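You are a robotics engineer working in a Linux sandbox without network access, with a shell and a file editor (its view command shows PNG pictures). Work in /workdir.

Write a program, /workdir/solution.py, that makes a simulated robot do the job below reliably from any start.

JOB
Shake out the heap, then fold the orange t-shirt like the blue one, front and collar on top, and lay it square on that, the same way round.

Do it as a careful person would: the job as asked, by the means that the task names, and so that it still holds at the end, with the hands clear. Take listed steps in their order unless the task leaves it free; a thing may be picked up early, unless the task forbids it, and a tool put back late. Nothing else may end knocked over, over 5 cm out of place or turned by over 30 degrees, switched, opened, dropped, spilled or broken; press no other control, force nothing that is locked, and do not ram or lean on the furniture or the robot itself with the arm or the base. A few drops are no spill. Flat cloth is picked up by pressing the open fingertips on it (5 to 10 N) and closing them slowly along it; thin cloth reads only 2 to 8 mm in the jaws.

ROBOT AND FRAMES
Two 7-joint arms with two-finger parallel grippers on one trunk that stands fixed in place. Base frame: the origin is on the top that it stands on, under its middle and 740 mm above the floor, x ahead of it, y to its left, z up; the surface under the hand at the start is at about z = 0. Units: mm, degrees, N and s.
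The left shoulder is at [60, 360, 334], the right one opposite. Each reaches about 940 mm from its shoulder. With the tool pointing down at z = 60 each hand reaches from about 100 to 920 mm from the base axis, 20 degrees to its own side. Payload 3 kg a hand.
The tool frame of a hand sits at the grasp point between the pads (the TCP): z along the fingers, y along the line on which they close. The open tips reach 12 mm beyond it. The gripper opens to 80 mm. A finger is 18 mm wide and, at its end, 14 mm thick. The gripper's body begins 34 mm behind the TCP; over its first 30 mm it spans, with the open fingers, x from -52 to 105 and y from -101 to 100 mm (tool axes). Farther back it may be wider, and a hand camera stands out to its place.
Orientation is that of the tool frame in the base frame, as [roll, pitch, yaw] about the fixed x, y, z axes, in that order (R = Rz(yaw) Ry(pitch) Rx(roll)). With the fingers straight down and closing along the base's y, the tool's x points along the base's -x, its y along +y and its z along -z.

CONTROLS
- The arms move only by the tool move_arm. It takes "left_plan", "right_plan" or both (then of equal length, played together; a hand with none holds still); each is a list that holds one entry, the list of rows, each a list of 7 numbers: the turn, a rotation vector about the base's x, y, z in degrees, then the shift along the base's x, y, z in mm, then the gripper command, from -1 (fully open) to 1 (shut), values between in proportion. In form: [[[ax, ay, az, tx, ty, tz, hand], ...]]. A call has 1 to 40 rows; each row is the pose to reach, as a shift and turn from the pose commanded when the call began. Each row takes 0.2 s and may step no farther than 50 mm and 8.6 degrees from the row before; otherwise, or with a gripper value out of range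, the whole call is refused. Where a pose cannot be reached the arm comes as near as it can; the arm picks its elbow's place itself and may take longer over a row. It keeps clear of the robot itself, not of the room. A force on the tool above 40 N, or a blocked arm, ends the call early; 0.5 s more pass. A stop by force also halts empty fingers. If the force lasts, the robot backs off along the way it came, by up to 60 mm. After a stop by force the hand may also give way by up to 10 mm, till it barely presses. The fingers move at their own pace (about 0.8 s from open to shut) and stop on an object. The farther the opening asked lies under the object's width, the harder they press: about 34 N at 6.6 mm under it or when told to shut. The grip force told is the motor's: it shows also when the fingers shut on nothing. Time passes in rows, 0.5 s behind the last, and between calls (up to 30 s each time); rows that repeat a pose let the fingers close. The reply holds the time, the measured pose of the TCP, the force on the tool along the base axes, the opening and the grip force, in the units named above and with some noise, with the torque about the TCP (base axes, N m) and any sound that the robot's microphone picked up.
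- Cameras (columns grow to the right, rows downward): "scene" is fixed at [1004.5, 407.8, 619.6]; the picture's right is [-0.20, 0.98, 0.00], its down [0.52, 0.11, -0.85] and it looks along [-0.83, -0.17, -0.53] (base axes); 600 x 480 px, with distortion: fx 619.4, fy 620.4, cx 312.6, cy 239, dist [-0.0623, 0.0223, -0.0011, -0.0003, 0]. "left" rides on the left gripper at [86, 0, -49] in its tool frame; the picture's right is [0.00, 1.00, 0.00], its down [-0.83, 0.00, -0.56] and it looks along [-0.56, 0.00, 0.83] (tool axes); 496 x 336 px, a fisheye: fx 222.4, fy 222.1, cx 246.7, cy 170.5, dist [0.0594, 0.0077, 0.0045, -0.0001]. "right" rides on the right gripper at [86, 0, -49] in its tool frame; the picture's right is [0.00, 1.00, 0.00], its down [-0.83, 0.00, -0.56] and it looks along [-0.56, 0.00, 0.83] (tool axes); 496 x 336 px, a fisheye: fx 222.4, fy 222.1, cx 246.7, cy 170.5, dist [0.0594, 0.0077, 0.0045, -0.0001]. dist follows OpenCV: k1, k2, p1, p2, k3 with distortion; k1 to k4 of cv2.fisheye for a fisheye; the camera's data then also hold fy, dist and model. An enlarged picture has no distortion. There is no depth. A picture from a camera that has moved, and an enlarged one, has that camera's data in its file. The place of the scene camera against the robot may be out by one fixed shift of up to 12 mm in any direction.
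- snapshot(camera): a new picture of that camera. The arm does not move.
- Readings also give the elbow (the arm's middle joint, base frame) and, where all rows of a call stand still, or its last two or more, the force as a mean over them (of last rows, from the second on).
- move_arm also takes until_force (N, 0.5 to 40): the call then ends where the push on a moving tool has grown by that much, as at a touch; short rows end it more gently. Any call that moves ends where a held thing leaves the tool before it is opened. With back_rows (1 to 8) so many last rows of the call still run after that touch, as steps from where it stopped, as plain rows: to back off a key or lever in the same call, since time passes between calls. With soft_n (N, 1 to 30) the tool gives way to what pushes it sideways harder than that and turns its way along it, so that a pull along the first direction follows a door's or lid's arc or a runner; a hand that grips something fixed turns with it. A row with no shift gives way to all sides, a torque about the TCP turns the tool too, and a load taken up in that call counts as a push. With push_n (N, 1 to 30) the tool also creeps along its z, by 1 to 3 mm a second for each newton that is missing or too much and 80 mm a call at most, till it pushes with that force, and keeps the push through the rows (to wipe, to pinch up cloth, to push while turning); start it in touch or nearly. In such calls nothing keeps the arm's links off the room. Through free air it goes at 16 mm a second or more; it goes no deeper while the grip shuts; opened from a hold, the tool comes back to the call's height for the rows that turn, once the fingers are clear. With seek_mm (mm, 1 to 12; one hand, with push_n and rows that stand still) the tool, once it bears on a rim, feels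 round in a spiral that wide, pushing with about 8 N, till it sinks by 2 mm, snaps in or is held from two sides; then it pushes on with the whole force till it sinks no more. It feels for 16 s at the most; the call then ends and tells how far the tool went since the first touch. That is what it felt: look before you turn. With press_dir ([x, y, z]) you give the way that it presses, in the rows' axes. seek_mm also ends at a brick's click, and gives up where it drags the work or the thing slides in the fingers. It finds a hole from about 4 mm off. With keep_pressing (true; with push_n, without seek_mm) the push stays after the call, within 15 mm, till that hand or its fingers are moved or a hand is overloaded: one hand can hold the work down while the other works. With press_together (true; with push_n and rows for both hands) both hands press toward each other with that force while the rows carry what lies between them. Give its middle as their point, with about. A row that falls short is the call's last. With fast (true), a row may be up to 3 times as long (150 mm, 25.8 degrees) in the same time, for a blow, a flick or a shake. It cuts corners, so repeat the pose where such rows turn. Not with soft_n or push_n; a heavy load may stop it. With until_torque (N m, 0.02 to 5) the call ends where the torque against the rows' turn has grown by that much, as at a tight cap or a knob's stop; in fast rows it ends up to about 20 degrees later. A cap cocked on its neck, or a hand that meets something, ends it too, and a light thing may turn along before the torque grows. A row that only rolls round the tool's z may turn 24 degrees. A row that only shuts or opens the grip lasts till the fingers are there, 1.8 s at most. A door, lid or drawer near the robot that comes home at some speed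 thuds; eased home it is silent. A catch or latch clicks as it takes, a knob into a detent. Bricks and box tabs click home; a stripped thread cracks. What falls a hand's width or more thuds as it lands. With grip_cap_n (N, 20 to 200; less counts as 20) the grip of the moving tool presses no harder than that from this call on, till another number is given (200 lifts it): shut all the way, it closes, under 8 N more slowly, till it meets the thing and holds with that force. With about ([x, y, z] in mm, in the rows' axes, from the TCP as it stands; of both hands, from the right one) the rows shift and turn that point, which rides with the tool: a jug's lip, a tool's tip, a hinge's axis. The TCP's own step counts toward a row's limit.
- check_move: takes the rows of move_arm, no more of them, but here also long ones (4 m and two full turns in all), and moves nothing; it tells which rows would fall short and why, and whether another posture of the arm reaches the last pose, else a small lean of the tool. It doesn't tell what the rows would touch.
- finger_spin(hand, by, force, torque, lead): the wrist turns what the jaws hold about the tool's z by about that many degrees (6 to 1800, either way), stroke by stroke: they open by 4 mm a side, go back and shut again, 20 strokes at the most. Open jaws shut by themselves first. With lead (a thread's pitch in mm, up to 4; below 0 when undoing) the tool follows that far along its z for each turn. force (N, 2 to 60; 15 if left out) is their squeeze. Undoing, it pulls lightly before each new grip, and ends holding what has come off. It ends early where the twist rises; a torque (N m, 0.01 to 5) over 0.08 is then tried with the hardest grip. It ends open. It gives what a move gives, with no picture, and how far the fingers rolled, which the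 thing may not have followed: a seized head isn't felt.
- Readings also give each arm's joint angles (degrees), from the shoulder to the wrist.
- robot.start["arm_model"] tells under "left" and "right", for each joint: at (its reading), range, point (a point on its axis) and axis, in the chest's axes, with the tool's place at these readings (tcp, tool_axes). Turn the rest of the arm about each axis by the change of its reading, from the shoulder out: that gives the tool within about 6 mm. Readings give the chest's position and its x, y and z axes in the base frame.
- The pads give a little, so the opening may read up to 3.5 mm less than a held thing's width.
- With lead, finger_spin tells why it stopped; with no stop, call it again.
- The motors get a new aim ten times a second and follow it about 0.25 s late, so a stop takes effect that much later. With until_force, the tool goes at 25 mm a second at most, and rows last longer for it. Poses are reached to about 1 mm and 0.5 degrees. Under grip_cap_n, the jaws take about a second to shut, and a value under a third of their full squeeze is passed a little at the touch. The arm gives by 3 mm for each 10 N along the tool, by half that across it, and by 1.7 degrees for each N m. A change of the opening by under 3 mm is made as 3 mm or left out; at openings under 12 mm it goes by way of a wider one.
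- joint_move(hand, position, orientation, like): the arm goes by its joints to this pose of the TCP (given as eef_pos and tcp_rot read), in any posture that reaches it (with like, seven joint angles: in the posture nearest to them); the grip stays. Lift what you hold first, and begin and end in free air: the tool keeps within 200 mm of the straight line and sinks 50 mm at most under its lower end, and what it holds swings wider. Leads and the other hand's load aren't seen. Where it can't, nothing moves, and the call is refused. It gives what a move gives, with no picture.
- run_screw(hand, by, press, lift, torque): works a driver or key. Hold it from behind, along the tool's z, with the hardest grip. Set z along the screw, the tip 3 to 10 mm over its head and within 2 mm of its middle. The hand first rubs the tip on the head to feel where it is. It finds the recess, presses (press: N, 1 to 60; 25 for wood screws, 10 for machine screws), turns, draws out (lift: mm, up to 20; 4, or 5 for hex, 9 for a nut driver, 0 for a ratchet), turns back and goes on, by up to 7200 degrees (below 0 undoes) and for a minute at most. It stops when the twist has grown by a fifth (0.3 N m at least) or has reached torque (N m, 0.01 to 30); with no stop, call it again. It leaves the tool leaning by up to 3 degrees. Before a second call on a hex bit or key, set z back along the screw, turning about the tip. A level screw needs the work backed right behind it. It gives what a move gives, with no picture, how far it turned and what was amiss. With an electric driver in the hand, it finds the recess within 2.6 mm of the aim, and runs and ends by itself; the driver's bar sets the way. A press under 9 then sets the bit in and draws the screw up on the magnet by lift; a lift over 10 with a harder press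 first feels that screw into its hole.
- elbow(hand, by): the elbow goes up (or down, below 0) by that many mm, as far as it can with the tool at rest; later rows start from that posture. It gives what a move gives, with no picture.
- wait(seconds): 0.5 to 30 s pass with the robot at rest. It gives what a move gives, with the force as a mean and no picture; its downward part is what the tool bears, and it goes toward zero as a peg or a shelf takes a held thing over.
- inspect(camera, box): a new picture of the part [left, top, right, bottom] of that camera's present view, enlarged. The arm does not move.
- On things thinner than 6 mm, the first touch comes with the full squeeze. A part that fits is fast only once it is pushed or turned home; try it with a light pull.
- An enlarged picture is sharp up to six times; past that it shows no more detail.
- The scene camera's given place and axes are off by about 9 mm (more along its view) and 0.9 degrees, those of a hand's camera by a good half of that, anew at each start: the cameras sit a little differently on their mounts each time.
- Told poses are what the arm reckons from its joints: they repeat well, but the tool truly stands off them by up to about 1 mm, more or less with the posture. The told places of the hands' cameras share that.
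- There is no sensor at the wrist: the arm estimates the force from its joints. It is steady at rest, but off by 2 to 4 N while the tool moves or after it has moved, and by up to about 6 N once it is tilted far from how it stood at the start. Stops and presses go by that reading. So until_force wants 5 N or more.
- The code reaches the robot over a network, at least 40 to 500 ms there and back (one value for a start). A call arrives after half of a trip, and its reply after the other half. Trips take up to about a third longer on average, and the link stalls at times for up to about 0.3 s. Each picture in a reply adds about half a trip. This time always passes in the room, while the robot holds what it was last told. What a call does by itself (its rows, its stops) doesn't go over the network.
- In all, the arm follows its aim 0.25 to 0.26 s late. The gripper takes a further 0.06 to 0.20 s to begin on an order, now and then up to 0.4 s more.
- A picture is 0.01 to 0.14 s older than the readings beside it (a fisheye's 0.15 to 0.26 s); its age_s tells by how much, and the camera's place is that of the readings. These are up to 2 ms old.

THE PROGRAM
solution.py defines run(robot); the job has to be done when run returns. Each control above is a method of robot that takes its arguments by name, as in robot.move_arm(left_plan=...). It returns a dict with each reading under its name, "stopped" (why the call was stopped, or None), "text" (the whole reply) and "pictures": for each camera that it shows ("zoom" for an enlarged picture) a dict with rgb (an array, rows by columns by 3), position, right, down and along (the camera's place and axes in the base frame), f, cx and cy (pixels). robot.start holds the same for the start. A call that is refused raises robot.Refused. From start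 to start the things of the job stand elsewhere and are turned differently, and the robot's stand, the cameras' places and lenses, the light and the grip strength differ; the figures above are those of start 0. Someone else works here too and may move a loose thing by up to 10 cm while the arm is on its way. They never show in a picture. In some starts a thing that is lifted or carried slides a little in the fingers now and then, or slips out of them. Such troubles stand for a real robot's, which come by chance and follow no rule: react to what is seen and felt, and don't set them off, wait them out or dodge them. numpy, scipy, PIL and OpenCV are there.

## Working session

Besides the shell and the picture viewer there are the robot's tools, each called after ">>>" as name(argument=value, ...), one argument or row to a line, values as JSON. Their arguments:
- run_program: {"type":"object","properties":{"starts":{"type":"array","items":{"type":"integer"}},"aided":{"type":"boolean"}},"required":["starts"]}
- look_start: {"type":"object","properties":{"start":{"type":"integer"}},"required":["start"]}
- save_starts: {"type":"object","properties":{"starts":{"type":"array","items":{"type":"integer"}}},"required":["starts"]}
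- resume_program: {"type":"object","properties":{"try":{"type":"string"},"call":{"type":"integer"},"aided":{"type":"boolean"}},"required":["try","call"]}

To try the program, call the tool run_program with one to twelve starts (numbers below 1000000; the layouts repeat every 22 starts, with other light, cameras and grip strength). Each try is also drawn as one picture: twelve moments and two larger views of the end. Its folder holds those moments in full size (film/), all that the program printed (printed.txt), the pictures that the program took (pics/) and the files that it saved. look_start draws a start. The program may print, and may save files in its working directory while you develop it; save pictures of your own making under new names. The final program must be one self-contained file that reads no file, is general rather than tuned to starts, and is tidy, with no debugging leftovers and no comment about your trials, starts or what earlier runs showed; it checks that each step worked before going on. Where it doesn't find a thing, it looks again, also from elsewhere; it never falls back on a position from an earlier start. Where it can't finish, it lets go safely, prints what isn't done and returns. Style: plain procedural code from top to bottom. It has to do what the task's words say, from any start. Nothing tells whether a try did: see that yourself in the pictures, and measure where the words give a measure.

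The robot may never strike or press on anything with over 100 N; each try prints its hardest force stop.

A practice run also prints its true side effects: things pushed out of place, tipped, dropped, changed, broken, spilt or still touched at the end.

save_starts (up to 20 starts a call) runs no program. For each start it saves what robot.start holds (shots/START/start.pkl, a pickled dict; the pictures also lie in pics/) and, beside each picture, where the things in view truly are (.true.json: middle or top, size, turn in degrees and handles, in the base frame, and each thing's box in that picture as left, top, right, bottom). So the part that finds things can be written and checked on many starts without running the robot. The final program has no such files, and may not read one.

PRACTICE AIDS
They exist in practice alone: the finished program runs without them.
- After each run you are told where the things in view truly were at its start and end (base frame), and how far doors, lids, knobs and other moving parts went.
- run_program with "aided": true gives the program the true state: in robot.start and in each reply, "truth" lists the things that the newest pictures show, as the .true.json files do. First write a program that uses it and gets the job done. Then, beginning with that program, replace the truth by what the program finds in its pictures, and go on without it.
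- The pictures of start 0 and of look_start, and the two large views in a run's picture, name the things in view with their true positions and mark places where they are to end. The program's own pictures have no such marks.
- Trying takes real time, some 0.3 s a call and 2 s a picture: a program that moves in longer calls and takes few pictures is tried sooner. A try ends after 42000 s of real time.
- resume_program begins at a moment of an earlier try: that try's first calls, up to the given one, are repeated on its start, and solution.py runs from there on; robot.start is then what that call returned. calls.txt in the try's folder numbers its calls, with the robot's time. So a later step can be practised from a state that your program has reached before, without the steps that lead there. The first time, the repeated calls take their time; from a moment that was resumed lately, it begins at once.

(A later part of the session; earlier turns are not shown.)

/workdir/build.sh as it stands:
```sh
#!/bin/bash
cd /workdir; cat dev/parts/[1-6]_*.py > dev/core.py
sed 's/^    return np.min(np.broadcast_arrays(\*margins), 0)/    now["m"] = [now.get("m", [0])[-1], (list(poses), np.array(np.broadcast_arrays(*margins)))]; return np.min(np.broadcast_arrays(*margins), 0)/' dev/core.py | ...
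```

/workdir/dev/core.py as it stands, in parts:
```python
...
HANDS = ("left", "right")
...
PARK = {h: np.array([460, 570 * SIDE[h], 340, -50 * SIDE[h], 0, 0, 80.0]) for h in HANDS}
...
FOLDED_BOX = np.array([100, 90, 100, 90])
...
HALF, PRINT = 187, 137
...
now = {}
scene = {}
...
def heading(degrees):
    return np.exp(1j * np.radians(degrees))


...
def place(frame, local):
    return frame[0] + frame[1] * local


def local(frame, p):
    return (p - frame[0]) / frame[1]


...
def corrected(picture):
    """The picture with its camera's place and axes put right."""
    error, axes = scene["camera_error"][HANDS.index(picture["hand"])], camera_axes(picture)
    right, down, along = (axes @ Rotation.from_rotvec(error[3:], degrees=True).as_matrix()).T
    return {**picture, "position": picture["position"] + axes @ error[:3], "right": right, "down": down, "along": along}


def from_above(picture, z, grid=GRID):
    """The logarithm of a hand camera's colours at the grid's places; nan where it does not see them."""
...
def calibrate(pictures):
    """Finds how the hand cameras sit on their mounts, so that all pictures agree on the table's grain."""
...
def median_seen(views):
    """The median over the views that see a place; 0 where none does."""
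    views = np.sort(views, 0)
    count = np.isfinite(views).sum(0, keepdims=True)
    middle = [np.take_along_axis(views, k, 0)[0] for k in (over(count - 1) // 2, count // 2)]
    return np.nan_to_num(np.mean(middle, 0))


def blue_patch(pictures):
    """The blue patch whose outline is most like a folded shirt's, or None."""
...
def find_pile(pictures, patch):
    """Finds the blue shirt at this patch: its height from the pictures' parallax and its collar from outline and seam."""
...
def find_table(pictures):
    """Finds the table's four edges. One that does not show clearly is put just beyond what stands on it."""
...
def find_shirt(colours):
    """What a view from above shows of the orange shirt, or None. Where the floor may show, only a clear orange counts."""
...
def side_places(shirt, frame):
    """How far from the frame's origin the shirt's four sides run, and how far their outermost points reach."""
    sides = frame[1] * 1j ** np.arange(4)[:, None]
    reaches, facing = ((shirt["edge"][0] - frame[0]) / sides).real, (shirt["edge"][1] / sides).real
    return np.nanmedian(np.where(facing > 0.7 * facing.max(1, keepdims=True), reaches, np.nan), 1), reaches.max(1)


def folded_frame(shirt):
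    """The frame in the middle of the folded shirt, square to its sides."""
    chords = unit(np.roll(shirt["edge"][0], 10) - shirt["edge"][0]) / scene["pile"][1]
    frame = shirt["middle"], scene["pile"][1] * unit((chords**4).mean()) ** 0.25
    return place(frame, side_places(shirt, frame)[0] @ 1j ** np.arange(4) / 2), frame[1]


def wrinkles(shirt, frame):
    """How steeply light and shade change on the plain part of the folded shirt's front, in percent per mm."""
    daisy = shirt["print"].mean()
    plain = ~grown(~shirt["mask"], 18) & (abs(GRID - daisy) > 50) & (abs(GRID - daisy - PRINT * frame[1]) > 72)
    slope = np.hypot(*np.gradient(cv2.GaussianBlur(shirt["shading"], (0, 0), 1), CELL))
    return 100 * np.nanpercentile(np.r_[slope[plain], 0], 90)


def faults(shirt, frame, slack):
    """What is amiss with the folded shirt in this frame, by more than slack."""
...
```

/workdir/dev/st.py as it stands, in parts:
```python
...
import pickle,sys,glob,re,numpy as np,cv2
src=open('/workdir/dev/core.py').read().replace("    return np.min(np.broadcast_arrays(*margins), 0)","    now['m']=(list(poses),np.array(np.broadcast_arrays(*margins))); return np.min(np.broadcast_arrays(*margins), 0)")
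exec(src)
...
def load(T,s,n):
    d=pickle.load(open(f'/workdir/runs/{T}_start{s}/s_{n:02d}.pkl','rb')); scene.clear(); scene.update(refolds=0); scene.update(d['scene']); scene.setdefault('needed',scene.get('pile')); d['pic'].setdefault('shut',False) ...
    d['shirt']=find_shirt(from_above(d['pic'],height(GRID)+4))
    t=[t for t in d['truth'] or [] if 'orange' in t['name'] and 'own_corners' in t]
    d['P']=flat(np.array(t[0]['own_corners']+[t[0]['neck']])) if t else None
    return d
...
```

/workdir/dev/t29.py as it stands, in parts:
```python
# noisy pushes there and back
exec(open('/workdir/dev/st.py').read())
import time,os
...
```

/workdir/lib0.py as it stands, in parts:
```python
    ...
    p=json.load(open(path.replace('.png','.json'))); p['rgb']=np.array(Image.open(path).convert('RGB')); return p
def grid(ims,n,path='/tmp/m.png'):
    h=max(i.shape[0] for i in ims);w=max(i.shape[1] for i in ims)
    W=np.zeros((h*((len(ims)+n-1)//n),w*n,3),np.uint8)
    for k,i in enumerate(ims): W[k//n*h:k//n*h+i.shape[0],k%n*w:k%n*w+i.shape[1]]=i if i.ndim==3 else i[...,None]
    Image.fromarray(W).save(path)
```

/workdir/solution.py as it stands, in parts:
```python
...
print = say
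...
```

```bash
cd /workdir && cat dev/parts/3_*.py
```

```text
# ---------------------------------------------------------------- seeing

def camera_axes(picture):
    return np.array([picture["right"], picture["down"], picture["along"]], float).T


def corrected(picture):
    """The picture with its camera's place and axes put right."""
    error, axes = scene["camera_error"][HANDS.index(picture["hand"])], camera_axes(picture)
    right, down, along = (axes @ Rotation.from_rotvec(error[3:], degrees=True).as_matrix()).T
    return {**picture, "position": picture["position"] + axes @ error[:3], "right": right, "down": down, "along": along}


def from_above(picture, z, grid=GRID):
    """The logarithm of a hand camera's colours at the grid's places; nan where it does not see them."""
    x, y, depth = np.moveaxis((in_space(grid, z) - picture["position"]) @ camera_axes(picture), -1, 0)
    angle = np.arctan2(np.hypot(x, y), depth)
    spread = angle * np.polyval([*picture["dist"][3::-1], 1], angle**2) / (np.hypot(x, y) + 1e-9)
    u, v = picture["cx"] + picture["f"] * x * spread, picture["cy"] + picture["fy"] * y * spread
    rgb = cv2.GaussianBlur(picture["rgb"].astype("f4"), (0, 0), 0.6)
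    colours = np.log(cv2.remap(rgb, u.astype("f4"), v.astype("f4"), cv2.INTER_LINEAR) + 4)
    clear_of_fingers = v < picture["cy"] + 58 + picture["shut"] * np.clip(1.3 * (abs(u - picture["cx"]) - 45), 0, 55)
    colours[~(clear_of_fingers & (v > 1) & (u > 1) & (u < rgb.shape[1] - 2) & (angle < 1.02))] = np.nan
    return colours


def warmth(colours):
    return colours[..., 0] - colours[..., 2]


def redness(colours):
    return colours[..., 0] - 1.5 * colours[..., 1] + 0.5 * colours[..., 2]


def pale(colours):
    warm = cv2.GaussianBlur(warmth(colours), (0, 0), 0.7)
    return cleaned((warm < 0.55) & (warm > -0.05) & ~grown(warm < -0.2, 8), 4)


def disc(mm):
    return cv2.getStructuringElement(cv2.MORPH_ELLIPSE, (2 * round(mm / CELL) + 1,) * 2)


def grown(mask, mm):
    return cv2.dilate(mask.astype("u1"), disc(mm)) > 0


def cleaned(mask, mm):
    return cv2.morphologyEx(mask.astype("u1"), cv2.MORPH_OPEN, disc(mm)) > 0


def value_at(image, p):
    cell = (np.asarray(p) - GRID[0, 0]) / CELL
    return image[np.clip(np.rint(cell.real).astype(int), 0, GRID.shape[0] - 1),
                 np.clip(np.rint(cell.imag).astype(int), 0, GRID.shape[1] - 1)]


def area(mask):
    return mask.sum() * CELL**2


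def blobs(mask):
    """The mask's separate parts with their holes filled, the largest first."""
    contours = cv2.findContours(mask.astype("u1"), cv2.RETR_EXTERNAL, cv2.CHAIN_APPROX_NONE)[0]
    return [cv2.drawContours(np.zeros(mask.shape, "u1"), [c], 0, 1, -1) > 0
            for c in sorted(contours, key=cv2.contourArea, reverse=True)[:4]]


def even_outline(corners, smooth=1):
    """Points about 6 mm apart along a closed polygon, with their outward normals."""
    corners = np.r_[corners, corners[0]]
    way = np.r_[0, np.cumsum(abs(np.diff(corners)))]
    points = np.interp(np.linspace(0, way[-1], max(int(way[-1] / 6), 8), endpoint=False), way, corners)
    normals = unit(np.roll(points, -smooth) - np.roll(points, smooth)) / 1j
    return points, normals * np.sign((points.conj() * normals).real.sum())


def outline(mask):
    contour = max(cv2.findContours(mask.astype("u1"), cv2.RETR_EXTERNAL, cv2.CHAIN_APPROX_NONE)[0], key=len)
    points, normals = even_outline(GRID[contour[:, 0, 1], contour[:, 0, 0]], 2)
    return points + normals * CELL / 2, normals


def pattern(half):
    """The points and normals of a symmetric piece of outline that is open at its near end."""
    corners = mirrored(half)
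    points, normals = even_outline(corners)
    return part_of((points, normals), (abs(points.real - corners[-1].real) > 1) | (abs(points.imag) > corners[-1].imag))


def part_of(edge, chosen):
    return edge[0][chosen], edge[1][chosen]


def misfit(edge, model, frame):
    """Distances between seen points (rows) and model points (columns); large where they face apart."""
    facing = (edge[1][:, None] / (model[1] * frame[1])).real
    return abs(edge[0][:, None] - place(frame, model[0])) + 100 * over(0.85 - facing)


def refine(edge, model, frame):
    """Slides and turns the frame till the model lies on the nearest parts of the seen edge."""
    origin, direction = frame
    for reach in (16, 12, 9, 7, 5, 5):
        distances = misfit(edge, model, (origin, direction))
        nearest, weight = distances.argmin(1), np.exp(-(distances.min(1) / reach) ** 2 / 4)
        points, normals = place((origin, direction), model[0][nearest]), model[1][nearest] * direction
        pivot = np.average(points, weights=weight + 1e-9)
        slopes = np.c_[normals.real, normals.imag, (1j * (points - pivot) / normals).real / 100] * weight[:, None]
        gaps = ((edge[0] - points) / normals).real * weight
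        x, y, turn = np.linalg.solve(slopes.T @ slopes + 0.3 * np.eye(3), slopes.T @ gaps)
        origin = pivot + x + 1j * y + (origin - pivot) * np.exp(1j * turn / 100)
        direction = direction * np.exp(1j * turn / 100)
    return origin, direction


def fits(edge, model, directions, count):
    """Frames in which the model lies on much of the seen edge, found by voting."""
    found, middle = [], edge[0].mean()
    for direction in directions:
        i, j = np.nonzero((edge[1][:, None] / (model[1] * direction)).real > 0.96)
        cells = (edge[0][i] - model[0][j] * direction - middle) / 6 + 100 + 100j
        votes = np.histogram2d(cells.real, cells.imag, 200, [[0, 200]] * 2)[0]
        votes = cv2.GaussianBlur(votes, (0, 0), 1)
        x, y = np.unravel_index(votes.argmax(), votes.shape)
        found.append((votes.max(), middle + 6 * (x - 99.5 + 1j * (y - 99.5)), direction))
    peaks = []
    for _, origin, direction in sorted(found, key=lambda f: -f[0]):
        if all(abs(origin - o) + 200 * abs(direction - d) > 60 for o, d in peaks):
            peaks.append((origin, direction))
    return [refine(edge, model, frame) for frame in peaks[:count]]


def matched(edge, model, frame, tolerance=8):
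    """For each model point, how well (0 to 1) the seen edge runs through it."""
    return np.exp(-(over(misfit(edge, model, frame).min(0) - 3) / tolerance) ** 2)


def grain_matches(pictures):
    """Pairs of rays (two picture numbers, two directions in their cameras) that meet the same wood grain."""
    grains = []
    for picture in pictures:
        colours = from_above(picture, 0)
        wood = (warmth(colours) > 0.35) & (redness(colours) < 0.27)
        grey = np.nan_to_num(colours.mean(-1), nan=4)
        grain = cv2.GaussianBlur(grey, (0, 0), 0.5) - cv2.GaussianBlur(grey, (0, 0), 4)
        grain /= np.sqrt(cv2.GaussianBlur(grain**2, (0, 0), 8) + 1e-4)
        wood &= (abs(GRID.real - 380) < 430) & (abs(GRID.imag) < 680)
        grains.append((np.clip(128 + 45 * grain, 0, 255).astype("u1"), ~grown(~wood, 28)))
    pairs = []
    for i, j in zip(*np.triu_indices(len(pictures), 1)):
        both = (grains[i][1] & grains[j][1]).astype("u1")
        spots = cv2.goodFeaturesToTrack(grains[i][0], 150, 0.01, 12, mask=both, blockSize=15)
        for u, v in [] if spots is None else spots[:, 0].astype(int):
            window, patch = grains[j][0][v - 21:v + 22, u - 21:u + 22], grains[i][0][v - 13:v + 14, u - 13:u + 14]
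            score = cv2.matchTemplate(window, patch, cv2.TM_CCOEFF_NORMED)
            a, b = np.unravel_index(score.argmax(), score.shape)
            if score[a, b] < 0.55 or min(a, b) < 1 or max(a, b) > 15:
                continue
            peak = score[a - 1:a + 2, b - 1:b + 2]
            da, db = np.gradient(peak)
            mixed = (da[1, 2] - da[1, 0]) / 2
            bend = [[np.diff(peak[:, 1], 2)[0], mixed], [mixed, np.diff(peak[1], 2)[0]]]
            if np.linalg.eigvalsh(bend).max() < -0.015:
                shift = CELL * flat([a - 8, b - 8] - np.linalg.solve(bend, [da[1, 1], db[1, 1]]))
                rays = [(in_space(p, 0) - pictures[k]["position"]) @ camera_axes(pictures[k])
                        for k, p in ((i, GRID[v, u]), (j, GRID[v, u] + shift))]
                pairs.append([i, j, *rays[0], *rays[1]])
    return np.array(pairs).reshape(-1, 8)


def calibrate(pictures):
    """Finds how the hand cameras sit on their mounts, so that all pictures agree on the table's grain."""
    def disagreement(error, pairs, scale):
        scene["camera_error"] = error.reshape(2, 6)
        views = [corrected(p) for p in pictures]
        places, axes = np.array([v["position"] for v in views]), np.array([camera_axes(v) for v in views])
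        hits = []
        for k, ray in ((pairs[:, 0].astype(int), pairs[:, 2:5]), (pairs[:, 1].astype(int), pairs[:, 5:])):
            ray = np.einsum("nij,nj->ni", axes[k], ray)
            hits.append(places[k, :2] - ray[:, :2] * places[k, 2:] / ray[:, 2:])
        return np.r_[(hits[0] - hits[1]).ravel() / scale, error / np.tile([4, 4, 6, 0.5, 0.5, 0.5], 2)]

    scene["camera_error"] = np.zeros((2, 6))
    for scale in (3, 1):
        pairs = grain_matches([corrected(p) for p in pictures])
        best = least_squares(disagreement, scene["camera_error"].ravel(), loss="cauchy", args=(pairs, scale))
        scene["camera_error"] = best.x.reshape(2, 6)


def median_seen(views):
    """The median over the views that see a place; 0 where none does."""
    views = np.sort(views, 0)
    count = np.isfinite(views).sum(0, keepdims=True)
    middle = [np.take_along_axis(views, k, 0)[0] for k in (over(count - 1) // 2, count // 2)]
    return np.nan_to_num(np.mean(middle, 0))


def blue_patch(pictures):
    """The blue patch whose outline is most like a folded shirt's, or None."""
    model, best = even_outline(mirrored(FOLDED)), (0.6, None)
    for blob in blobs(cleaned(median_seen([warmth(from_above(p, PILE_GUESS)) for p in pictures]) < -0.1, 10)):
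        edge = outline(blob)
        for frame in fits(edge, model, heading(np.arange(0, 360, 5)), 1):
            best = max(best, (matched(edge, model, frame).mean(), blob), key=lambda b: b[0])
    return best[1]


def find_pile(pictures, patch):
    """Finds the blue shirt at this patch: its height from the pictures' parallax and its collar from outline and seam."""
    model, near = even_outline(mirrored(FOLDED)), grown(patch, 25)
    views = [from_above(p, PILE_GUESS) for p in pictures]
    whole = [k for k, v in enumerate(views) if np.isfinite(v[near]).all()
             and 0.85 < area(near & (warmth(v) < -0.1)) / area(patch) < 1.2]
    if not whole:
        return False
    slopes, places = [[0, 0, 0.05]], [0.05 * PILE_GUESS]
    for k in whole:
        middle, eye = GRID[near & (warmth(views[k]) < -0.1)].mean(), np.array(pictures[k]["position"])
        lean = (flat(eye) - middle) / (eye[2] - PILE_GUESS)
        slopes += [[1, 0, -lean.real], [0, 1, -lean.imag]]
        places += [(middle - lean * PILE_GUESS).real, (middle - lean * PILE_GUESS).imag]
    x, y, z = np.linalg.lstsq(slopes, places, rcond=None)[0]
    scene["pile_top"] = z + 13
    colours = median_seen([from_above(pictures[k], z + 8) for k in whole])
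    edge = outline(blobs(cleaned(near & (warmth(colours) < -0.1), 10))[0])
    grey = cv2.GaussianBlur(colours.mean(-1), (0, 0), 1)

    def likeness(frame):
        seam = value_at(grey, place(frame, COLLAR - 14)) - value_at(grey, place(frame, COLLAR))
        return matched(edge, model, frame, 4).mean() + 3 * np.median(seam)

    first = fits(edge, model, heading(np.arange(0, 360, 5)), 1)[0]
    scene["pile"] = max((refine(edge, model, (x + 1j * y, first[1] * 1j**k)) for k in range(4)), key=likeness)
    return True


def find_table(pictures):
    """Finds the table's four edges. One that does not show clearly is put just beyond what stands on it."""
    slopes = []
    for colours in (from_above(p, 0) for p in pictures):
        tints = cv2.GaussianBlur(np.dstack([warmth(colours), 2 * redness(colours), colours.mean(-1) / 2]), (0, 0), 1.3)
        slopes.append(np.gradient(tints, CELL, axis=(0, 1)))
    slope = flat(np.moveaxis(median_seen(slopes), 0, -1))
    strength = length(abs(slope))[..., 0]
    steep = strength > 0.002
    weight = np.minimum(strength[steep] / 0.006, 1) * CELL**2 / 12
    slope, points = slope[steep] / strength[steep][:, None], GRID[steep]
    standing = np.r_[list(SHOULDER.values()), place(scene["pile"], mirrored(FOLDED))]

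    def edge_toward(normal):
        nearest = (standing / normal).real.max()
        beyond = (points / normal).real - nearest
        square_on = ((slope / normal).real ** 2).sum(1) ** 2
        lengths = np.bincount((beyond[beyond > 0] / 4).astype(int), (weight * square_on)[beyond > 0], 400)
        lengths = np.convolve(lengths, np.ones(3), "same") - np.convolve(lengths, np.ones(21) / 7, "same")
        return lengths.max(), nearest + (4 * lengths.argmax() + 2 if lengths.max() > 280 else 45)

    def sides(angle):
        return np.array([edge_toward(heading(angle) * 1j**k) for k in range(4)])

    angle = max(np.arange(0, 90, 1.5), key=lambda a: sides(a)[:, 0].sum())
    angle = max(angle + np.arange(-1, 1.1, 0.5), key=lambda a: sides(a)[:, 0].sum())
    scene["table"] = heading(angle) * 1j ** np.arange(4), sides(angle)[:, 1]


def follow_pile(pictures):
    """Keeps the pile's place up to date from as much of its edge as shows."""
    points, normals = [], []
    for picture in pictures:
        colours = from_above(picture, scene["pile_top"] - 5)
        blue = cleaned((warmth(colours) < -0.1) & (abs(GRID - scene["pile"][0]) < 260), 5)
        blue &= outside(scene["table"], GRID) < 20
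        for blob in blobs(blue):
            p, n = outline(blob)
            beside = value_at(colours, p + 9 * n)
            free = (redness(beside) < scene["wood"] + 0.1) & (warmth(beside) > 0.5) & (area(blob) > 1500)
            points, normals = np.r_[points, p[free]], np.r_[normals, n[free]]
    if len(points) > 40:
        edge, model = (points, normals), even_outline(mirrored(FOLDED))
        frames = fits(edge, model, scene["pile"][1] * heading(np.arange(-40, 41, 5)), 1)
        frames.append(refine(edge, model, scene["pile"]))
        shares = [matched(edge, model, frame, 4).mean() for frame in frames]
        if max(shares) > 0.45:
            scene["pile"] = frames[int(shares[1] > shares[0] - 0.1)]


def find_shirt(colours):
    """What a view from above shows of the orange shirt, or None. Where the floor may show, only a clear orange counts."""
    beyond = outside(scene["table"], GRID)
    on_table = ((beyond < -3) | (off_pile(GRID) < 45)) & (abs(GRID) > 70)
    for h in HANDS:
        on_table &= abs(GRID - SHOULDER[h]) > 105
    red, warm = (cv2.GaussianBlur(tint(colours), (0, 0), 0.7) for tint in (redness, warmth))
    wood = on_table & (warm > 0.5) & (red < 0.27)
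    if area(wood) < 5000:
        return None
    scene["wood"] = np.median(red[wood])
    clear = (red > scene["wood"] + 0.16) & (warm > np.median(warm[wood]) + 0.05)
    orange = cleaned(on_table & (red > scene["wood"] + 0.125) & (warm > red + 0.33) & (clear | (beyond < -25)), 2.5)
    parts = blobs(orange)
    if not parts or area(parts[0]) < 4000:
        return None
    near = grown(parts[0], 40)
    daisy = pale(colours) & near & (outside(convex_sides(GRID[orange & near]), GRID) < 0)
    mask = blobs(orange | grown(daisy, 4))[0]
    return {"mask": mask, "edge": outline(mask), "print": GRID[daisy & mask], "middle": GRID[mask].mean(),
            "shading": colours[..., 0], "whole": np.isfinite(red[grown(mask, 10)]).all(),
            "blue beside": area(on_table & near & (warm < -0.1) & (off_pile(GRID) < 10) & ~grown(mask, 26))}


def eye(p, z, yaw, tilt=22):
    """The pose that puts a hand's camera at this place, looking nearly straight down."""
    poses = pose(p, z, yaw, tilt * heading(yaw), 80)
    poses[..., :3] -= CAMERA @ tool_axes(poses)
    return poses


def snap(hands):
    now["reply"] = now["robot"].wait(seconds=0.5)
    return [{**now["robot"].snapshot(camera=h)["pictures"][h], "hand": h, "shut": h in shut_hands()} for h in hands]


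def survey(turn=0):
    """Looks over the whole table from six places, and down on the pile; gives the middle of the orange shirt, or None."""
    pictures = []
    for p, z, yaw, tilt in ((400 + 200j, 620, 0, 22), (430 + 400j, 500, -80, 22), (520 + 230j, 520, -165, 30)):
        travel({h: eye(p.real + 1j * SIDE[h] * (p.imag + 2 * turn), z, SIDE[h] * (yaw + turn), tilt) for h in HANDS})
        pictures += snap(HANDS)
    calibrate(pictures)
    pictures = [corrected(p) for p in pictures]
    patch = blue_patch(pictures)
    if patch is None or not find_pile(pictures + [view_of(GRID[patch].mean())], patch):
        return None
    find_table(pictures)
    shirt = find_shirt(median_seen([from_above(p, 4) for p in pictures]))
    return shirt and shirt["middle"]


def view_of(p, z=520):
    """Looks down on p with an empty hand; gives its picture."""
    choices = []
    for h in HANDS:
        if h not in shut_hands():
            poses = eye(p, z, -90 * SIDE[h] + np.arange(-120, 121, 15))
            effort = abs(poses[:, 3] - now[h][3]) + abs(p - SHOULDER[h]) - 30 * np.minimum(room({h: poses}), 25)
            effort += 40 * abs(lean_of(leaned(h, poses)) - lean_of(poses))
            choices.append((effort.min(), h, poses[effort.argmin()]))
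    _, h, goal = min(choices, key=lambda c: c[0])
    travel({h: goal})
    return corrected(snap([h])[0])


def glance(p, z=520):
    """What a look down on p shows of the shirt, or None."""
    picture = view_of(p, z)
    follow_pile([picture])
    shirt = find_shirt(from_above(picture, height(p) + 18 if scene["lay"][0] == "folded" else height(GRID) + 4))
    if shirt:
        scene["shirt"] = shirt["middle"]
    return shirt


def look():
    """Looks at the shirt where it is thought to lie, and again till all of it is in view."""
    for z in (540, 580, 620):
        shirt = glance(scene["shirt"], z)
        if shirt and shirt["whole"]:
            break
    return shirt
```

```bash
cd /workdir && ls -d runs/070_* | sed 's/.*start//' | awk '{printf "%s(L%d) ", $1, $1%22}'; echo; ls -d runs/069_* | sed 's/.*start//' | awk '{printf "%s(L%d) ", $1, $1%22}'; echo; ./build.sh; cp dev/core.py solution.py; rm -rf dev/parts_074; cp -r dev/parts dev/parts_074; python3 -m pyflakes solution.py 2>/dev/null; awk 'length>130' solution.py | wc -l; python3 - <<'EOF'
import ast,re
src=open('/workdir/solution.py').read()
t=ast.parse(src)
names=[n.name for n in t.body if isinstance(n,ast.FunctionDef)]
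for n in t.body:
    if isinstance(n,ast.Assign):
        for x in ast.walk(n.targets[0]):
            if isinstance(x,ast.Name): names.append(x.id)
print([n for n in names if len(re.findall(r'\b'+n+r'\b',src))<2])
import builtins
defined=set(names)|set(dir(builtins))|{'np','cv2','itertools','least_squares','ConvexHull','Rotation'}
for f in t.body:
    if isinstance(f,ast.FunctionDef):
        loc={x.id for x in ast.walk(f) if isinstance(x,ast.Name) and isinstance(x.ctx,ast.Store)}|{x.arg for x in ast.walk(f) if isinstance(x,ast.arg)}|{x.name for x in ast.walk(f) if isinstance(x,(ast.FunctionDef,ast.ExceptHandler))}
        u={x.id for x in ast.walk(f) if isinstance(x,ast.Name) and isinstance(x.ctx,ast.Load)}
        if u-loc-defined: print(f.name,'undefined',u-loc-defined)
        if loc-u-{f.name,'_',None}: print(f.name,'unused',loc-u-{f.name,'_',None})
EOF
time python3 dev/t25.py 070 1305,1315,1318 2>&1 | grep -v 'lay_in_line' | tail -50
```

```text
1298(L0) 1299(L1) 1300(L2) 1301(L3) 1304(L6) 1305(L7) 1307(L9) 1311(L13) 1314(L16) 1315(L17) 1318(L20) 1319(L21) 
1277(L1) 1279(L3) 1281(L5) 1282(L6) 1284(L8) 1286(L10) 1288(L12) 1290(L14) 1291(L15) 1293(L17) 1294(L18) 1295(L19) 
1523 dev/core.py
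2
['SLEEVE']
1305 1 start push_pile -> False
1305 2 pushed push_pile -> False
1305 3 pushed push_pile -> False
1305 4 pushed push_pile take_tip -> False
1305 11 tips push_pile lay_by_hem -> False
1305 12 hem fold_side -> False
1305 13 sleeve fold_side -> False
1305 14 sleeve fold_hem -> False
1305 15 half turn_over -> False
folding it anew: a part of it sticks out; it is not smooth; it lies askew
1305 16 folded keep_folded take_tip -> False
1315 1 start take_tip -> False
1315 5 tips push_pile -> False
1315 6 pushed push_pile -> False
1315 7 pushed push_pile lay_by_hem -> False
1315 8 hem fold_side -> False
1315 9 sleeve fold_side -> False
1315 10 sleeve fold_hem -> False
1315 11 half turn_over -> False
folding it anew: it is not smooth
1315 12 folded keep_folded take_tip -> False
1315 16 tips push_pile take_tip -> False
1318 1 start push_pile -> False
1318 2 pushed push_pile take_tip -> False
1318 6 tips push_pile lay_by_hem -> False
1318 7 hem take_sleeve -> None
1318 11 tips push_pile lay_by_hem -> False
1318 12 hem fold_side -> False
1318 13 sleeve fold_side -> False
1318 14 sleeve fold_side -> False
1318 15 sleeve fold_side -> False
1318 16 sleeve fold_hem -> False
1318 17 half turn_over -> False
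1318 18 folded keep_folded push_pile -> False
1318 19 pushed keep_folded push_pile -> True
real	0m42.294s
user	0m39.695s
sys	0m2.651s
```

```bash
cd /workdir && sed -i '/^SLEEVE = /d' dev/parts/1_head.py && ./build.sh && cp dev/core.py solution.py && rm -rf dev/parts_074 && cp -r dev/parts dev/parts_074; awk 'length>130' solution.py
```

```text
1522 dev/core.py
    z = np.interp(sweep, [0, np.pi], [height(start, 5) + 18, height(goal) + last]) + min(0.39 * abs(goal - start), rise) * np.sin(sweep)
        choices += [(cost + lean / 4, [(*sleeve, lean * frame[1]), (*corner, 0)]) for cost, *sleeve in sleeves for lean in (0, 20)]
```

>>> run_program(
  starts=[1321,1322,1324,1325,1328,1330,1331,1332,1334,1335,1338,1339],
)

```text
start 1321: the program ran to its end; ended at 443 s after 213 calls; force stops 0; side effects: none; picture: runs/074_start1321/film.png
truly, at the start (base frame, mm): orange t-shirt middle [390.0, -398.0, 33.0], its own corners (two of the hem, then the upper outer ends) [[303.0, -340.0, 3.0], [352.0, -414.0, 1.0], [372.0, -496.0, 4.0], [444.0, -313.0, 1.0]], the middle of its top edge [478.0, -447.0, 11.0], 23% lying open; folded blue t-shirt middle [181.0, -566.0, 30.0], turned 58.0 degrees; folded yellow t-shirt middle [171.0, -570.0, 10.0], turned 56.0 degrees
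truly, at the end (base frame, mm): orange t-shirt middle [207.0, -569.0, 54.0], its own corners (two of the hem, then the upper outer ends) [[141.0, -532.0, 50.0], [170.0, -491.0, 51.0], [177.0, -565.0, 64.0], [145.0, -547.0, 59.0]], the middle of its top edge [122.0, -506.0, 33.0], 29% lying open; folded blue t-shirt middle [205.0, -575.0, 30.0], turned 53.0 degrees
The orange t-shirt lies folded on the blue one.

start 1322: the program ran to its end; ended at 394 s after 191 calls; force stops 0; side effects: none; picture: runs/074_start1322/film.png
truly, at the start (base frame, mm): orange t-shirt middle [556.0, -365.0, 33.0], its own corners (two of the hem, then the upper outer ends) [[458.0, -330.0, 3.0], [523.0, -391.0, 1.0], [562.0, -465.0, 4.0], [587.0, -270.0, 1.0]], the middle of its top edge [653.0, -393.0, 11.0], 23% lying open; folded blue t-shirt middle [311.0, -499.0, 30.0], turned 44.0 degrees; folded yellow t-shirt middle [303.0, -498.0, 10.0], turned 41.0 degrees
truly, at the end (base frame, mm): orange t-shirt middle [333.0, -519.0, 57.0], its own corners (two of the hem, then the upper outer ends) [[260.0, -535.0, 42.0], [309.0, -451.0, 52.0], [291.0, -487.0, 67.0], [296.0, -498.0, 47.0]], the middle of its top edge [238.0, -448.0, 41.0], 31% lying open; folded blue t-shirt middle [318.0, -516.0, 30.0], turned 58.0 degrees
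The orange t-shirt lies folded on the blue one.

start 1324: the program ran to its end; ended at 324 s after 158 calls; force stops 0; side effects: none; picture: runs/074_start1324/film.png
truly, at the start (base frame, mm): orange t-shirt middle [446.0, 289.0, 33.0], its own corners (two of the hem, then the upper outer ends) [[402.0, 194.0, 3.0], [469.0, 254.0, 1.0], [546.0, 285.0, 4.0], [354.0, 329.0, 1.0]], the middle of its top edge [483.0, 383.0, 11.0], 23% lying open; folded blue t-shirt middle [629.0, 103.0, 30.0], turned 130.0 degrees; folded yellow t-shirt middle [628.0, 96.0, 10.0], turned 128.0 degrees
truly, at the end (base frame, mm): orange t-shirt middle [642.0, 107.0, 57.0], its own corners (two of the hem, then the upper outer ends) [[636.0, 49.0, 49.0], [559.0, 91.0, 48.0], [623.0, 55.0, 55.0], [651.0, 99.0, 50.0]], the middle of its top edge [543.0, 47.0, 35.0], 29% lying open; folded blue t-shirt middle [642.0, 103.0, 30.0], turned 130.0 degrees
The orange t-shirt lies folded on the blue one.

start 1325: the program ran to its end; ended at 1803 s after 802 calls; force stops 0; side effects: none; picture: runs/074_start1325/film.png
truly, at the start (base frame, mm): orange t-shirt middle [339.0, 199.0, 33.0], its own corners (two of the hem, then the upper outer ends) [[306.0, 101.0, 3.0], [365.0, 168.0, 1.0], [438.0, 208.0, 4.0], [243.0, 228.0, 1.0]], the middle of its top edge [363.0, 297.0, 11.0], 23% lying open; folded blue t-shirt middle [514.0, -11.0, 30.0], turned 128.0 degrees; folded yellow t-shirt middle [514.0, -18.0, 10.0], turned 126.0 degrees
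truly, at the end (base frame, mm): orange t-shirt middle [355.0, -14.0, 18.0], its own corners (two of the hem, then the upper outer ends) [[162.0, -144.0, 5.0], [168.0, 20.0, 20.0], [417.0, 22.0, 60.0], [451.0, -175.0, 3.0]], the middle of its top edge [516.0, 19.0, 45.0], 69% lying open; folded blue t-shirt middle [520.0, -9.0, 30.0], turned 130.0 degrees; folded yellow t-shirt middle [519.0, -16.0, 10.0], turned 127.0 degrees
folding it anew: a part of it sticks out
step broken off: stopped in row 9 (left hand): the held thing left the tool; the commanded pose is now the measured one
Not done with the orange t-shirt: it is not folded

start 1328: the program ran to its end; ended at 1098 s after 510 calls; force stops 0; side effects: none; picture: runs/074_start1328/film.png
truly, at the start (base frame, mm): orange t-shirt middle [369.0, 369.0, 33.0], its own corners (two of the hem, then the upper outer ends) [[306.0, 287.0, 3.0], [384.0, 330.0, 1.0], [466.0, 344.0, 4.0], [289.0, 429.0, 1.0]], the middle of its top edge [426.0, 453.0, 11.0], 23% lying open; folded blue t-shirt middle [547.0, 167.0, 30.0], turned 141.0 degrees; folded yellow t-shirt middle [549.0, 157.0, 10.0], turned 138.0 degrees
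truly, at the end (base frame, mm): orange t-shirt middle [551.0, 188.0, 59.0], its own corners (two of the hem, then the upper outer ends) [[534.0, 127.0, 48.0], [478.0, 168.0, 45.0], [532.0, 179.0, 67.0], [561.0, 175.0, 54.0]], the middle of its top edge [495.0, 83.0, 38.0], 26% lying open; folded blue t-shirt middle [545.0, 179.0, 30.0], turned 145.0 degrees
folding it anew: it is not smooth
step broken off: stopped in row 3 (left hand): the held thing left the tool; the commanded pose is now the measured one
step broken off: the left hand holds no cloth
step broken off: the left hand holds no cloth
The orange t-shirt lies folded on the blue one.

start 1330: the program ran to its end; ended at 337 s after 143 calls; force stops 0; side effects: none; picture: runs/074_start1330/film.png
truly, at the start (base frame, mm): orange t-shirt middle [363.0, 434.0, 33.0], its own corners (two of the hem, then the upper outer ends) [[416.0, 344.0, 3.0], [404.0, 433.0, 1.0], [422.0, 515.0, 4.0], [277.0, 381.0, 1.0]], the middle of its top edge [305.0, 517.0, 11.0], 23% lying open; folded blue t-shirt middle [584.0, 299.0, 30.0], turned 175.0 degrees; folded yellow t-shirt middle [589.0, 294.0, 10.0], turned 172.0 degrees
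truly, at the end (base frame, mm): orange t-shirt middle [585.0, 303.0, 57.0], its own corners (two of the hem, then the upper outer ends) [[628.0, 217.0, 50.0], [532.0, 241.0, 45.0], [603.0, 256.0, 64.0], [585.0, 242.0, 54.0]], the middle of its top edge [569.0, 198.0, 41.0], 29% lying open; folded blue t-shirt middle [586.0, 300.0, 30.0], turned 174.0 degrees
The orange t-shirt lies folded on the blue one.

start 1331: the program ran to its end; ended at 518 s after 219 calls; force stops 0; side effects: none; picture: runs/074_start1331/film.png
truly, at the start (base frame, mm): orange t-shirt middle [415.0, 277.0, 33.0], its own corners (two of the hem, then the upper outer ends) [[357.0, 190.0, 3.0], [431.0, 239.0, 1.0], [513.0, 259.0, 4.0], [330.0, 330.0, 1.0]], the middle of its top edge [465.0, 364.0, 11.0], 23% lying open; folded blue t-shirt middle [605.0, 92.0, 30.0], turned 141.0 degrees; folded yellow t-shirt middle [607.0, 83.0, 10.0], turned 139.0 degrees
truly, at the end (base frame, mm): orange t-shirt middle [605.0, 103.0, 56.0], its own corners (two of the hem, then the upper outer ends) [[581.0, 26.0, 49.0], [518.0, 78.0, 62.0], [598.0, 86.0, 62.0], [553.0, 70.0, 49.0]], the middle of its top edge [527.0, 26.0, 38.0], 28% lying open; folded blue t-shirt middle [607.0, 97.0, 30.0], turned 140.0 degrees
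The orange t-shirt lies folded on the blue one.

start 1332: the program ran to its end; ended at 432 s after 197 calls; force stops 0; side effects: none; picture: runs/074_start1332/film.png
truly, at the start (base frame, mm): orange t-shirt middle [284.0, 293.0, 33.0], its own corners (two of the hem, then the upper outer ends) [[216.0, 214.0, 3.0], [296.0, 253.0, 1.0], [380.0, 263.0, 4.0], [207.0, 356.0, 1.0]], the middle of its top edge [345.0, 374.0, 11.0], 23% lying open; folded blue t-shirt middle [415.0, 55.0, 30.0], turned 143.0 degrees; folded yellow t-shirt middle [418.0, 45.0, 10.0], turned 140.0 degrees
truly, at the end (base frame, mm): orange t-shirt middle [430.0, 71.0, 56.0], its own corners (two of the hem, then the upper outer ends) [[411.0, 0.0, 56.0], [337.0, 34.0, 47.0], [439.0, 27.0, 64.0], [405.0, 37.0, 47.0]], the middle of its top edge [369.0, -12.0, 42.0], 27% lying open; folded blue t-shirt middle [424.0, 66.0, 30.0], turned 141.0 degrees
The orange t-shirt lies folded on the blue one.

start 1334: the program ran to its end; ended at 1579 s after 688 calls; force stops 0; side effects: none; picture: runs/074_start1334/film.png
truly, at the start (base frame, mm): orange t-shirt middle [321.0, 176.0, 33.0], its own corners (two of the hem, then the upper outer ends) [[246.0, 104.0, 3.0], [329.0, 135.0, 1.0], [413.0, 136.0, 4.0], [250.0, 247.0, 1.0]], the middle of its top edge [389.0, 250.0, 11.0], 23% lying open; folded blue t-shirt middle [488.0, -26.0, 30.0], turned 135.0 degrees; folded yellow t-shirt middle [488.0, -34.0, 10.0], turned 133.0 degrees
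truly, at the end (base frame, mm): orange t-shirt middle [504.0, -11.0, 58.0], its own corners (two of the hem, then the upper outer ends) [[467.0, -80.0, 49.0], [452.0, -15.0, 44.0], [472.0, -79.0, 63.0], [442.0, -29.0, 44.0]], the middle of its top edge [421.0, -86.0, 40.0], 28% lying open; folded blue t-shirt middle [496.0, -18.0, 30.0], turned 129.0 degrees
step broken off: the right hand holds no cloth
folding it anew: it is not smooth; it lies askew
The orange t-shirt lies folded on the blue one.

start 1335: the program ran to its end; ended at 765 s after 310 calls; force stops 0; side effects: none; picture: runs/074_start1335/film.png
truly, at the start (base frame, mm): orange t-shirt middle [310.0, 314.0, 33.0], its own corners (two of the hem, then the upper outer ends) [[241.0, 237.0, 3.0], [321.0, 275.0, 1.0], [405.0, 282.0, 4.0], [234.0, 380.0, 1.0]], the middle of its top edge [373.0, 394.0, 11.0], 23% lying open; folded blue t-shirt middle [465.0, 72.0, 30.0], turned 132.0 degrees; folded yellow t-shirt middle [464.0, 65.0, 10.0], turned 129.0 degrees
truly, at the end (base frame, mm): orange t-shirt middle [478.0, 88.0, 60.0], its own corners (two of the hem, then the upper outer ends) [[455.0, -11.0, 50.0], [442.0, 69.0, 44.0], [477.0, 123.0, 64.0], [444.0, 73.0, 69.0]], the middle of its top edge [397.0, 11.0, 43.0], 27% lying open; folded blue t-shirt middle [472.0, 78.0, 30.0], turned 132.0 degrees
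The orange t-shirt lies folded on the blue one.

start 1338: the program ran to its end; ended at 356 s after 165 calls; force stops 0; side effects: none; picture: runs/074_start1338/film.png
truly, at the start (base frame, mm): orange t-shirt middle [422.0, 274.0, 33.0], its own corners (two of the hem, then the upper outer ends) [[389.0, 176.0, 3.0], [448.0, 242.0, 1.0], [522.0, 283.0, 4.0], [326.0, 304.0, 1.0]], the middle of its top edge [447.0, 372.0, 11.0], 23% lying open; folded blue t-shirt middle [594.0, 64.0, 30.0], turned 136.0 degrees; folded yellow t-shirt middle [594.0, 56.0, 10.0], turned 134.0 degrees
truly, at the end (base frame, mm): orange t-shirt middle [590.0, 70.0, 60.0], its own corners (two of the hem, then the upper outer ends) [[566.0, 0.0, 45.0], [540.0, 60.0, 43.0], [562.0, 129.0, 57.0], [562.0, 26.0, 54.0]], the middle of its top edge [508.0, -13.0, 38.0], 26% lying open; folded blue t-shirt middle [597.0, 64.0, 30.0], turned 136.0 degrees
step broken off: the right hand holds no cloth
The orange t-shirt lies folded on the blue one.

start 1339: the program ran to its end; ended at 314 s after 154 calls; force stops 0; side effects: none; picture: runs/074_start1339/film.png
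truly, at the start (base frame, mm): orange t-shirt middle [345.0, 123.0, 33.0], its own corners (two of the hem, then the upper outer ends) [[270.0, 50.0, 3.0], [353.0, 82.0, 1.0], [437.0, 84.0, 4.0], [273.0, 193.0, 1.0]], the middle of its top edge [412.0, 198.0, 11.0], 23% lying open; folded blue t-shirt middle [527.0, -7.0, 30.0], turned 139.0 degrees; folded yellow t-shirt middle [527.0, -16.0, 10.0], turned 136.0 degrees
truly, at the end (base frame, mm): orange t-shirt middle [536.0, 5.0, 59.0], its own corners (two of the hem, then the upper outer ends) [[516.0, -44.0, 46.0], [472.0, -20.0, 48.0], [497.0, -52.0, 42.0], [503.0, -8.0, 58.0]], the middle of its top edge [455.0, -77.0, 41.0], 27% lying open; folded blue t-shirt middle [535.0, -4.0, 30.0], turned 140.0 degrees
step broken off: stopped in row 5 (left hand): the arm was blocked (arm near the other arm); the commanded pose is now the measured one
step broken off: stopped in row 5 (left hand): the arm was blocked (arm near the other arm); the commanded pose is now the measured one
The orange t-shirt lies folded on the blue one.
```

```bash
cd /workdir; ls runs/074_start1321/film; python3 -c "
from PIL import Image
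import glob
for f in ['runs/074_start1321/film.png']+sorted(glob.glob('runs/074_start1321/film/*'))[-3:]: print(f,Image.open(f).size)"
```

```text
00_0s.png
01_24s.png
02_55s.png
03_73s.png
04_97s.png
05_124s.png
06_155s.png
07_194s.png
08_244s.png
09_288s.png
10_358s.png
11_443s.png
runs/074_start1321/film.png (1280, 1000)
runs/074_start1321/film/09_288s.png (640, 400)
runs/074_start1321/film/10_358s.png (640, 400)
runs/074_start1321/film/11_443s.png (640, 400)
```

View /workdir/runs/074_start1321/film.png

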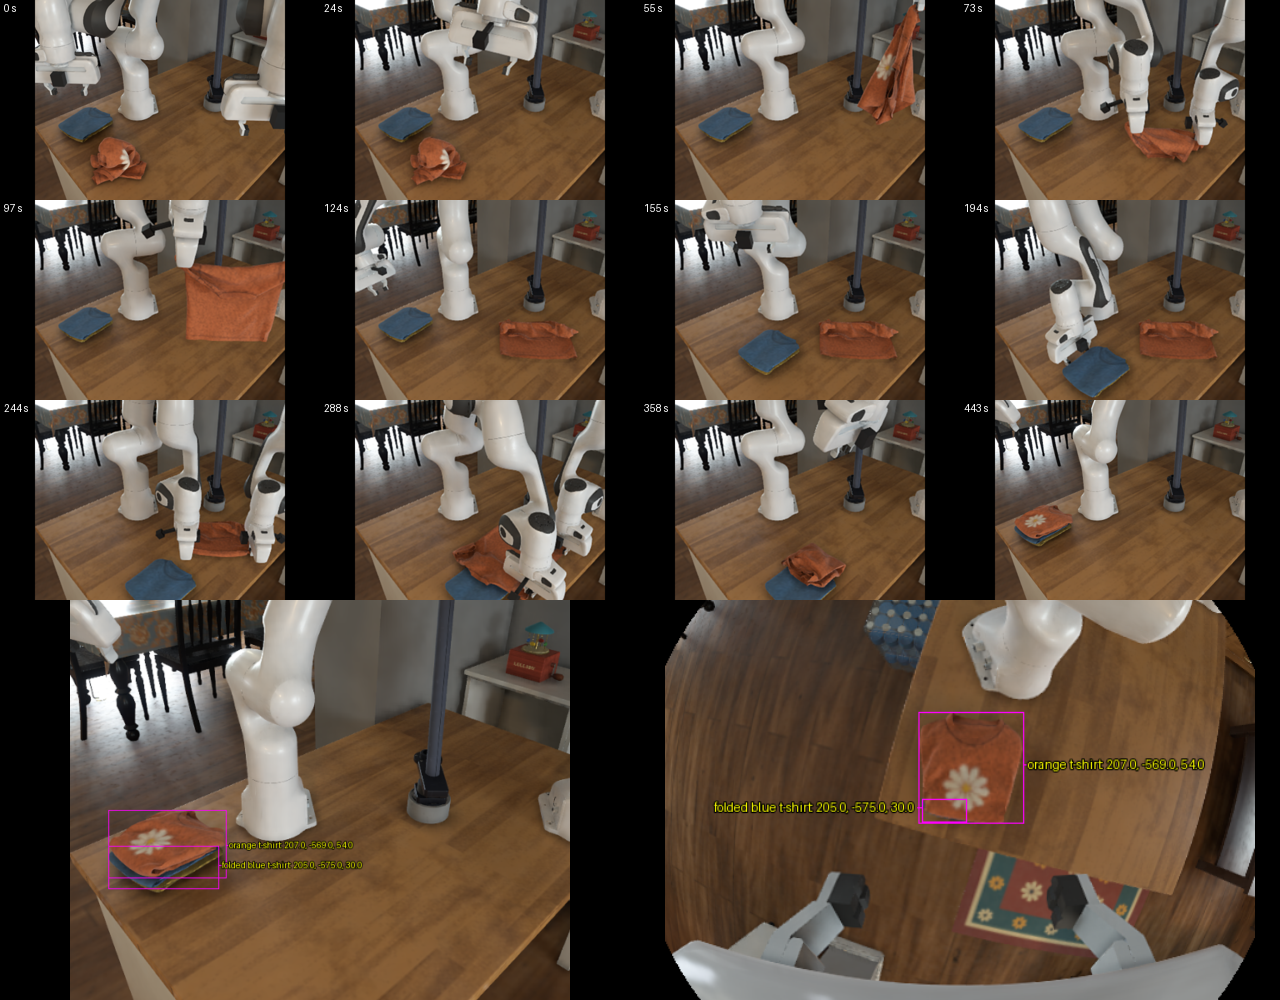

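```bash
cd /workdir && cat > dev/rp.py <<'EOF'
# helpers for hook-less runs
import sys,json,glob,os; sys.path.insert(0,'/workdir/dev')
exec(open('/workdir/dev/st.py').read())
from PIL import Image
def pic(f):
    p=json.load(open(f.replace('.png','.json'))); p['rgb']=np.array(Image.open(f).convert('RGB')); p['hand']='left' if 'left' in f else 'right'; p['shut']=False; p['position']=np.array(p['position']); p['n']=int(os.path.basename(f).split('_')[0]); return p
def files(T,s):
    fs=sorted(glob.glob(f'/workdir/runs/{T}_start{s}/pics/*.png'),key=lambda f:int(os.path.basename(f).split('_')[0]))[3:]
    C=[l.split() for l in open(f'/workdir/runs/{T}_start{s}/calls.txt')]
    S=[(int(c[0]),float(c[1])) for c in C if c[3]=='snapshot']
    assert len(S)==len(fs),(len(S),len(fs))
    return [(f,*c) for f,c in zip(fs,S)]
def setup(T,s):
    F=files(T,s); c=f'/workdir/runs/{T}_start{s}/scene.pkl'; scene.clear(); now.update({h:PARK[h].copy() for h in HANDS},dice=np.random.default_rng(0))
    if not os.path.exists(c):
        P=[pic(f[0]) for f in F[:7]]; calibrate(P[:6]); P=[corrected(p) for p in P]
        assert find_pile(P,blue_patch(P[:6])); find_table(P[:6]); find_shirt(median_seen([from_above(p,4) for p in P[:6]]))
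        pickle.dump(dict(scene),open(c,'wb'))
    scene.update(pickle.load(open(c,'rb')),lay=(None,None),hitches=0,refolds=0); scene['needed']=scene['pile']
    return F
def rgb(col): return np.clip(np.exp(np.nan_to_num(col))*1.4,0,255).astype('u1')
def montage(ims,cols,name='/tmp/m.png'):
    ims=ims+[0*ims[0]]*(-len(ims)%cols)
    Image.fromarray(np.vstack([np.hstack(ims[i:i+cols]) for i in range(0,len(ims),cols)])).save(name)
EOF
cat > dev/t32.py <<'EOF'
# end states of hook-less runs: t32.py <try> start:x:y:yaw ...
exec(open('/workdir/dev/rp.py').read())
ims=[]
for a in sys.argv[2:]:
    s,x,y,yaw=a.split(':'); F=setup(sys.argv[1],s); p=corrected(pic(F[-1][0]))
    scene['pile']=P=complex(float(x),float(y)),heading(float(yaw)+90)
    z=scene['pile_top']+18; sh=find_shirt(from_above(p,z)); fr=folded_frame(sh); runs,reaches=side_places(sh,fr)
    col=local(fr,sh['print'].mean())+PRINT-reaches[0] if len(sh['print']) else 0j
    print(s,'size',(reaches[:2]+reaches[2:]).round(),'jut',(reaches-runs).round(),'edges',(side_places(sh,P)[1]-FOLDED_BOX).round(),'askew',round(np.angle(fr[1]/P[1],deg=True)),'wr',len(sh['print']) and round(wrinkles(sh,fr),2),'collar',np.round(col),faults(sh,fr,0))
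    k=(np.arange(360)-180)*0.8; g=place(P,-k[:,None]-1j*k); im=rgb(from_above(p,z,g)).copy()
    for q in (-1,1):
        for r in (-1,1): cv2.drawMarker(im,(int(180+q*90/.8),int(180+r*100/.8)),(255,255,255),0,8)
    cv2.putText(im,s,(4,14),0,.5,(255,255,255)); ims.append(im)
montage(ims,4)
EOF
python3 dev/t32.py 074 1321:205:-575:53 1322:318:-516:58 1324:642:103:130 1328:545:179:145 1330:586:300:174 1331:607:97:140 1332:424:66:141 1334:496:-18:129 1335:472:78:132 1338:597:64:136 1339:535:-4:140
```

```text
1321 size [203. 197.] jut [ 8. 11.  2. 10.] edges [10.  7. -8. 11.] askew 3 wr 1.18 collar (-1+2j) []
1322 size [219. 189.] jut [5. 7. 5. 4.] edges [ 6.  2. 12.  7.] askew 2 wr 1.29 collar (-4+5j) []
1324 size [215. 178.] jut [7. 2. 4. 4.] edges [16. -7. -1.  6.] askew -1 wr 1.4 collar (5-8j) []
1328 size [212. 163.] jut [7. 4. 2. 7.] edges [14. -1.  3. -9.] askew 6 wr 1.73 collar (-0+3j) []
1330 size [205. 191.] jut [6. 9. 4. 9.] edges [ 7.  5. -2.  5.] askew 0 wr 1.45 collar (-3+2j) []
1331 size [208. 190.] jut [12.  9.  3. 14.] edges [11.  0. -4. 10.] askew 2 wr 1.34 collar (-7+4j) []
1332 size [201. 178.] jut [7. 6. 3. 9.] edges [ 3.  2.  4. -4.] askew 4 wr 1.27 collar (-2+2j) []
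1334 size [215. 182.] jut [ 6. 12.  4.  9.] edges [ 7.  3.  8. -0.] askew 0 wr 0.92 collar (-0+8j) []
1335 size [210. 177.] jut [ 8.  4.  6. 10.] edges [14.  3. -0. -4.] askew 5 wr 1.03 collar (-4-10j) []
1338 size [216. 163.] jut [9. 5. 3. 6.] edges [ 25. -22.  -5.   5.] askew -4 wr 1.3 collar (1+5j) ["it lies off the pile's edges"]
1339 size [211. 181.] jut [ 5.  8.  3. 10.] edges [10. -4.  2.  4.] askew 2 wr 1.28 collar (-1+0j) []
```

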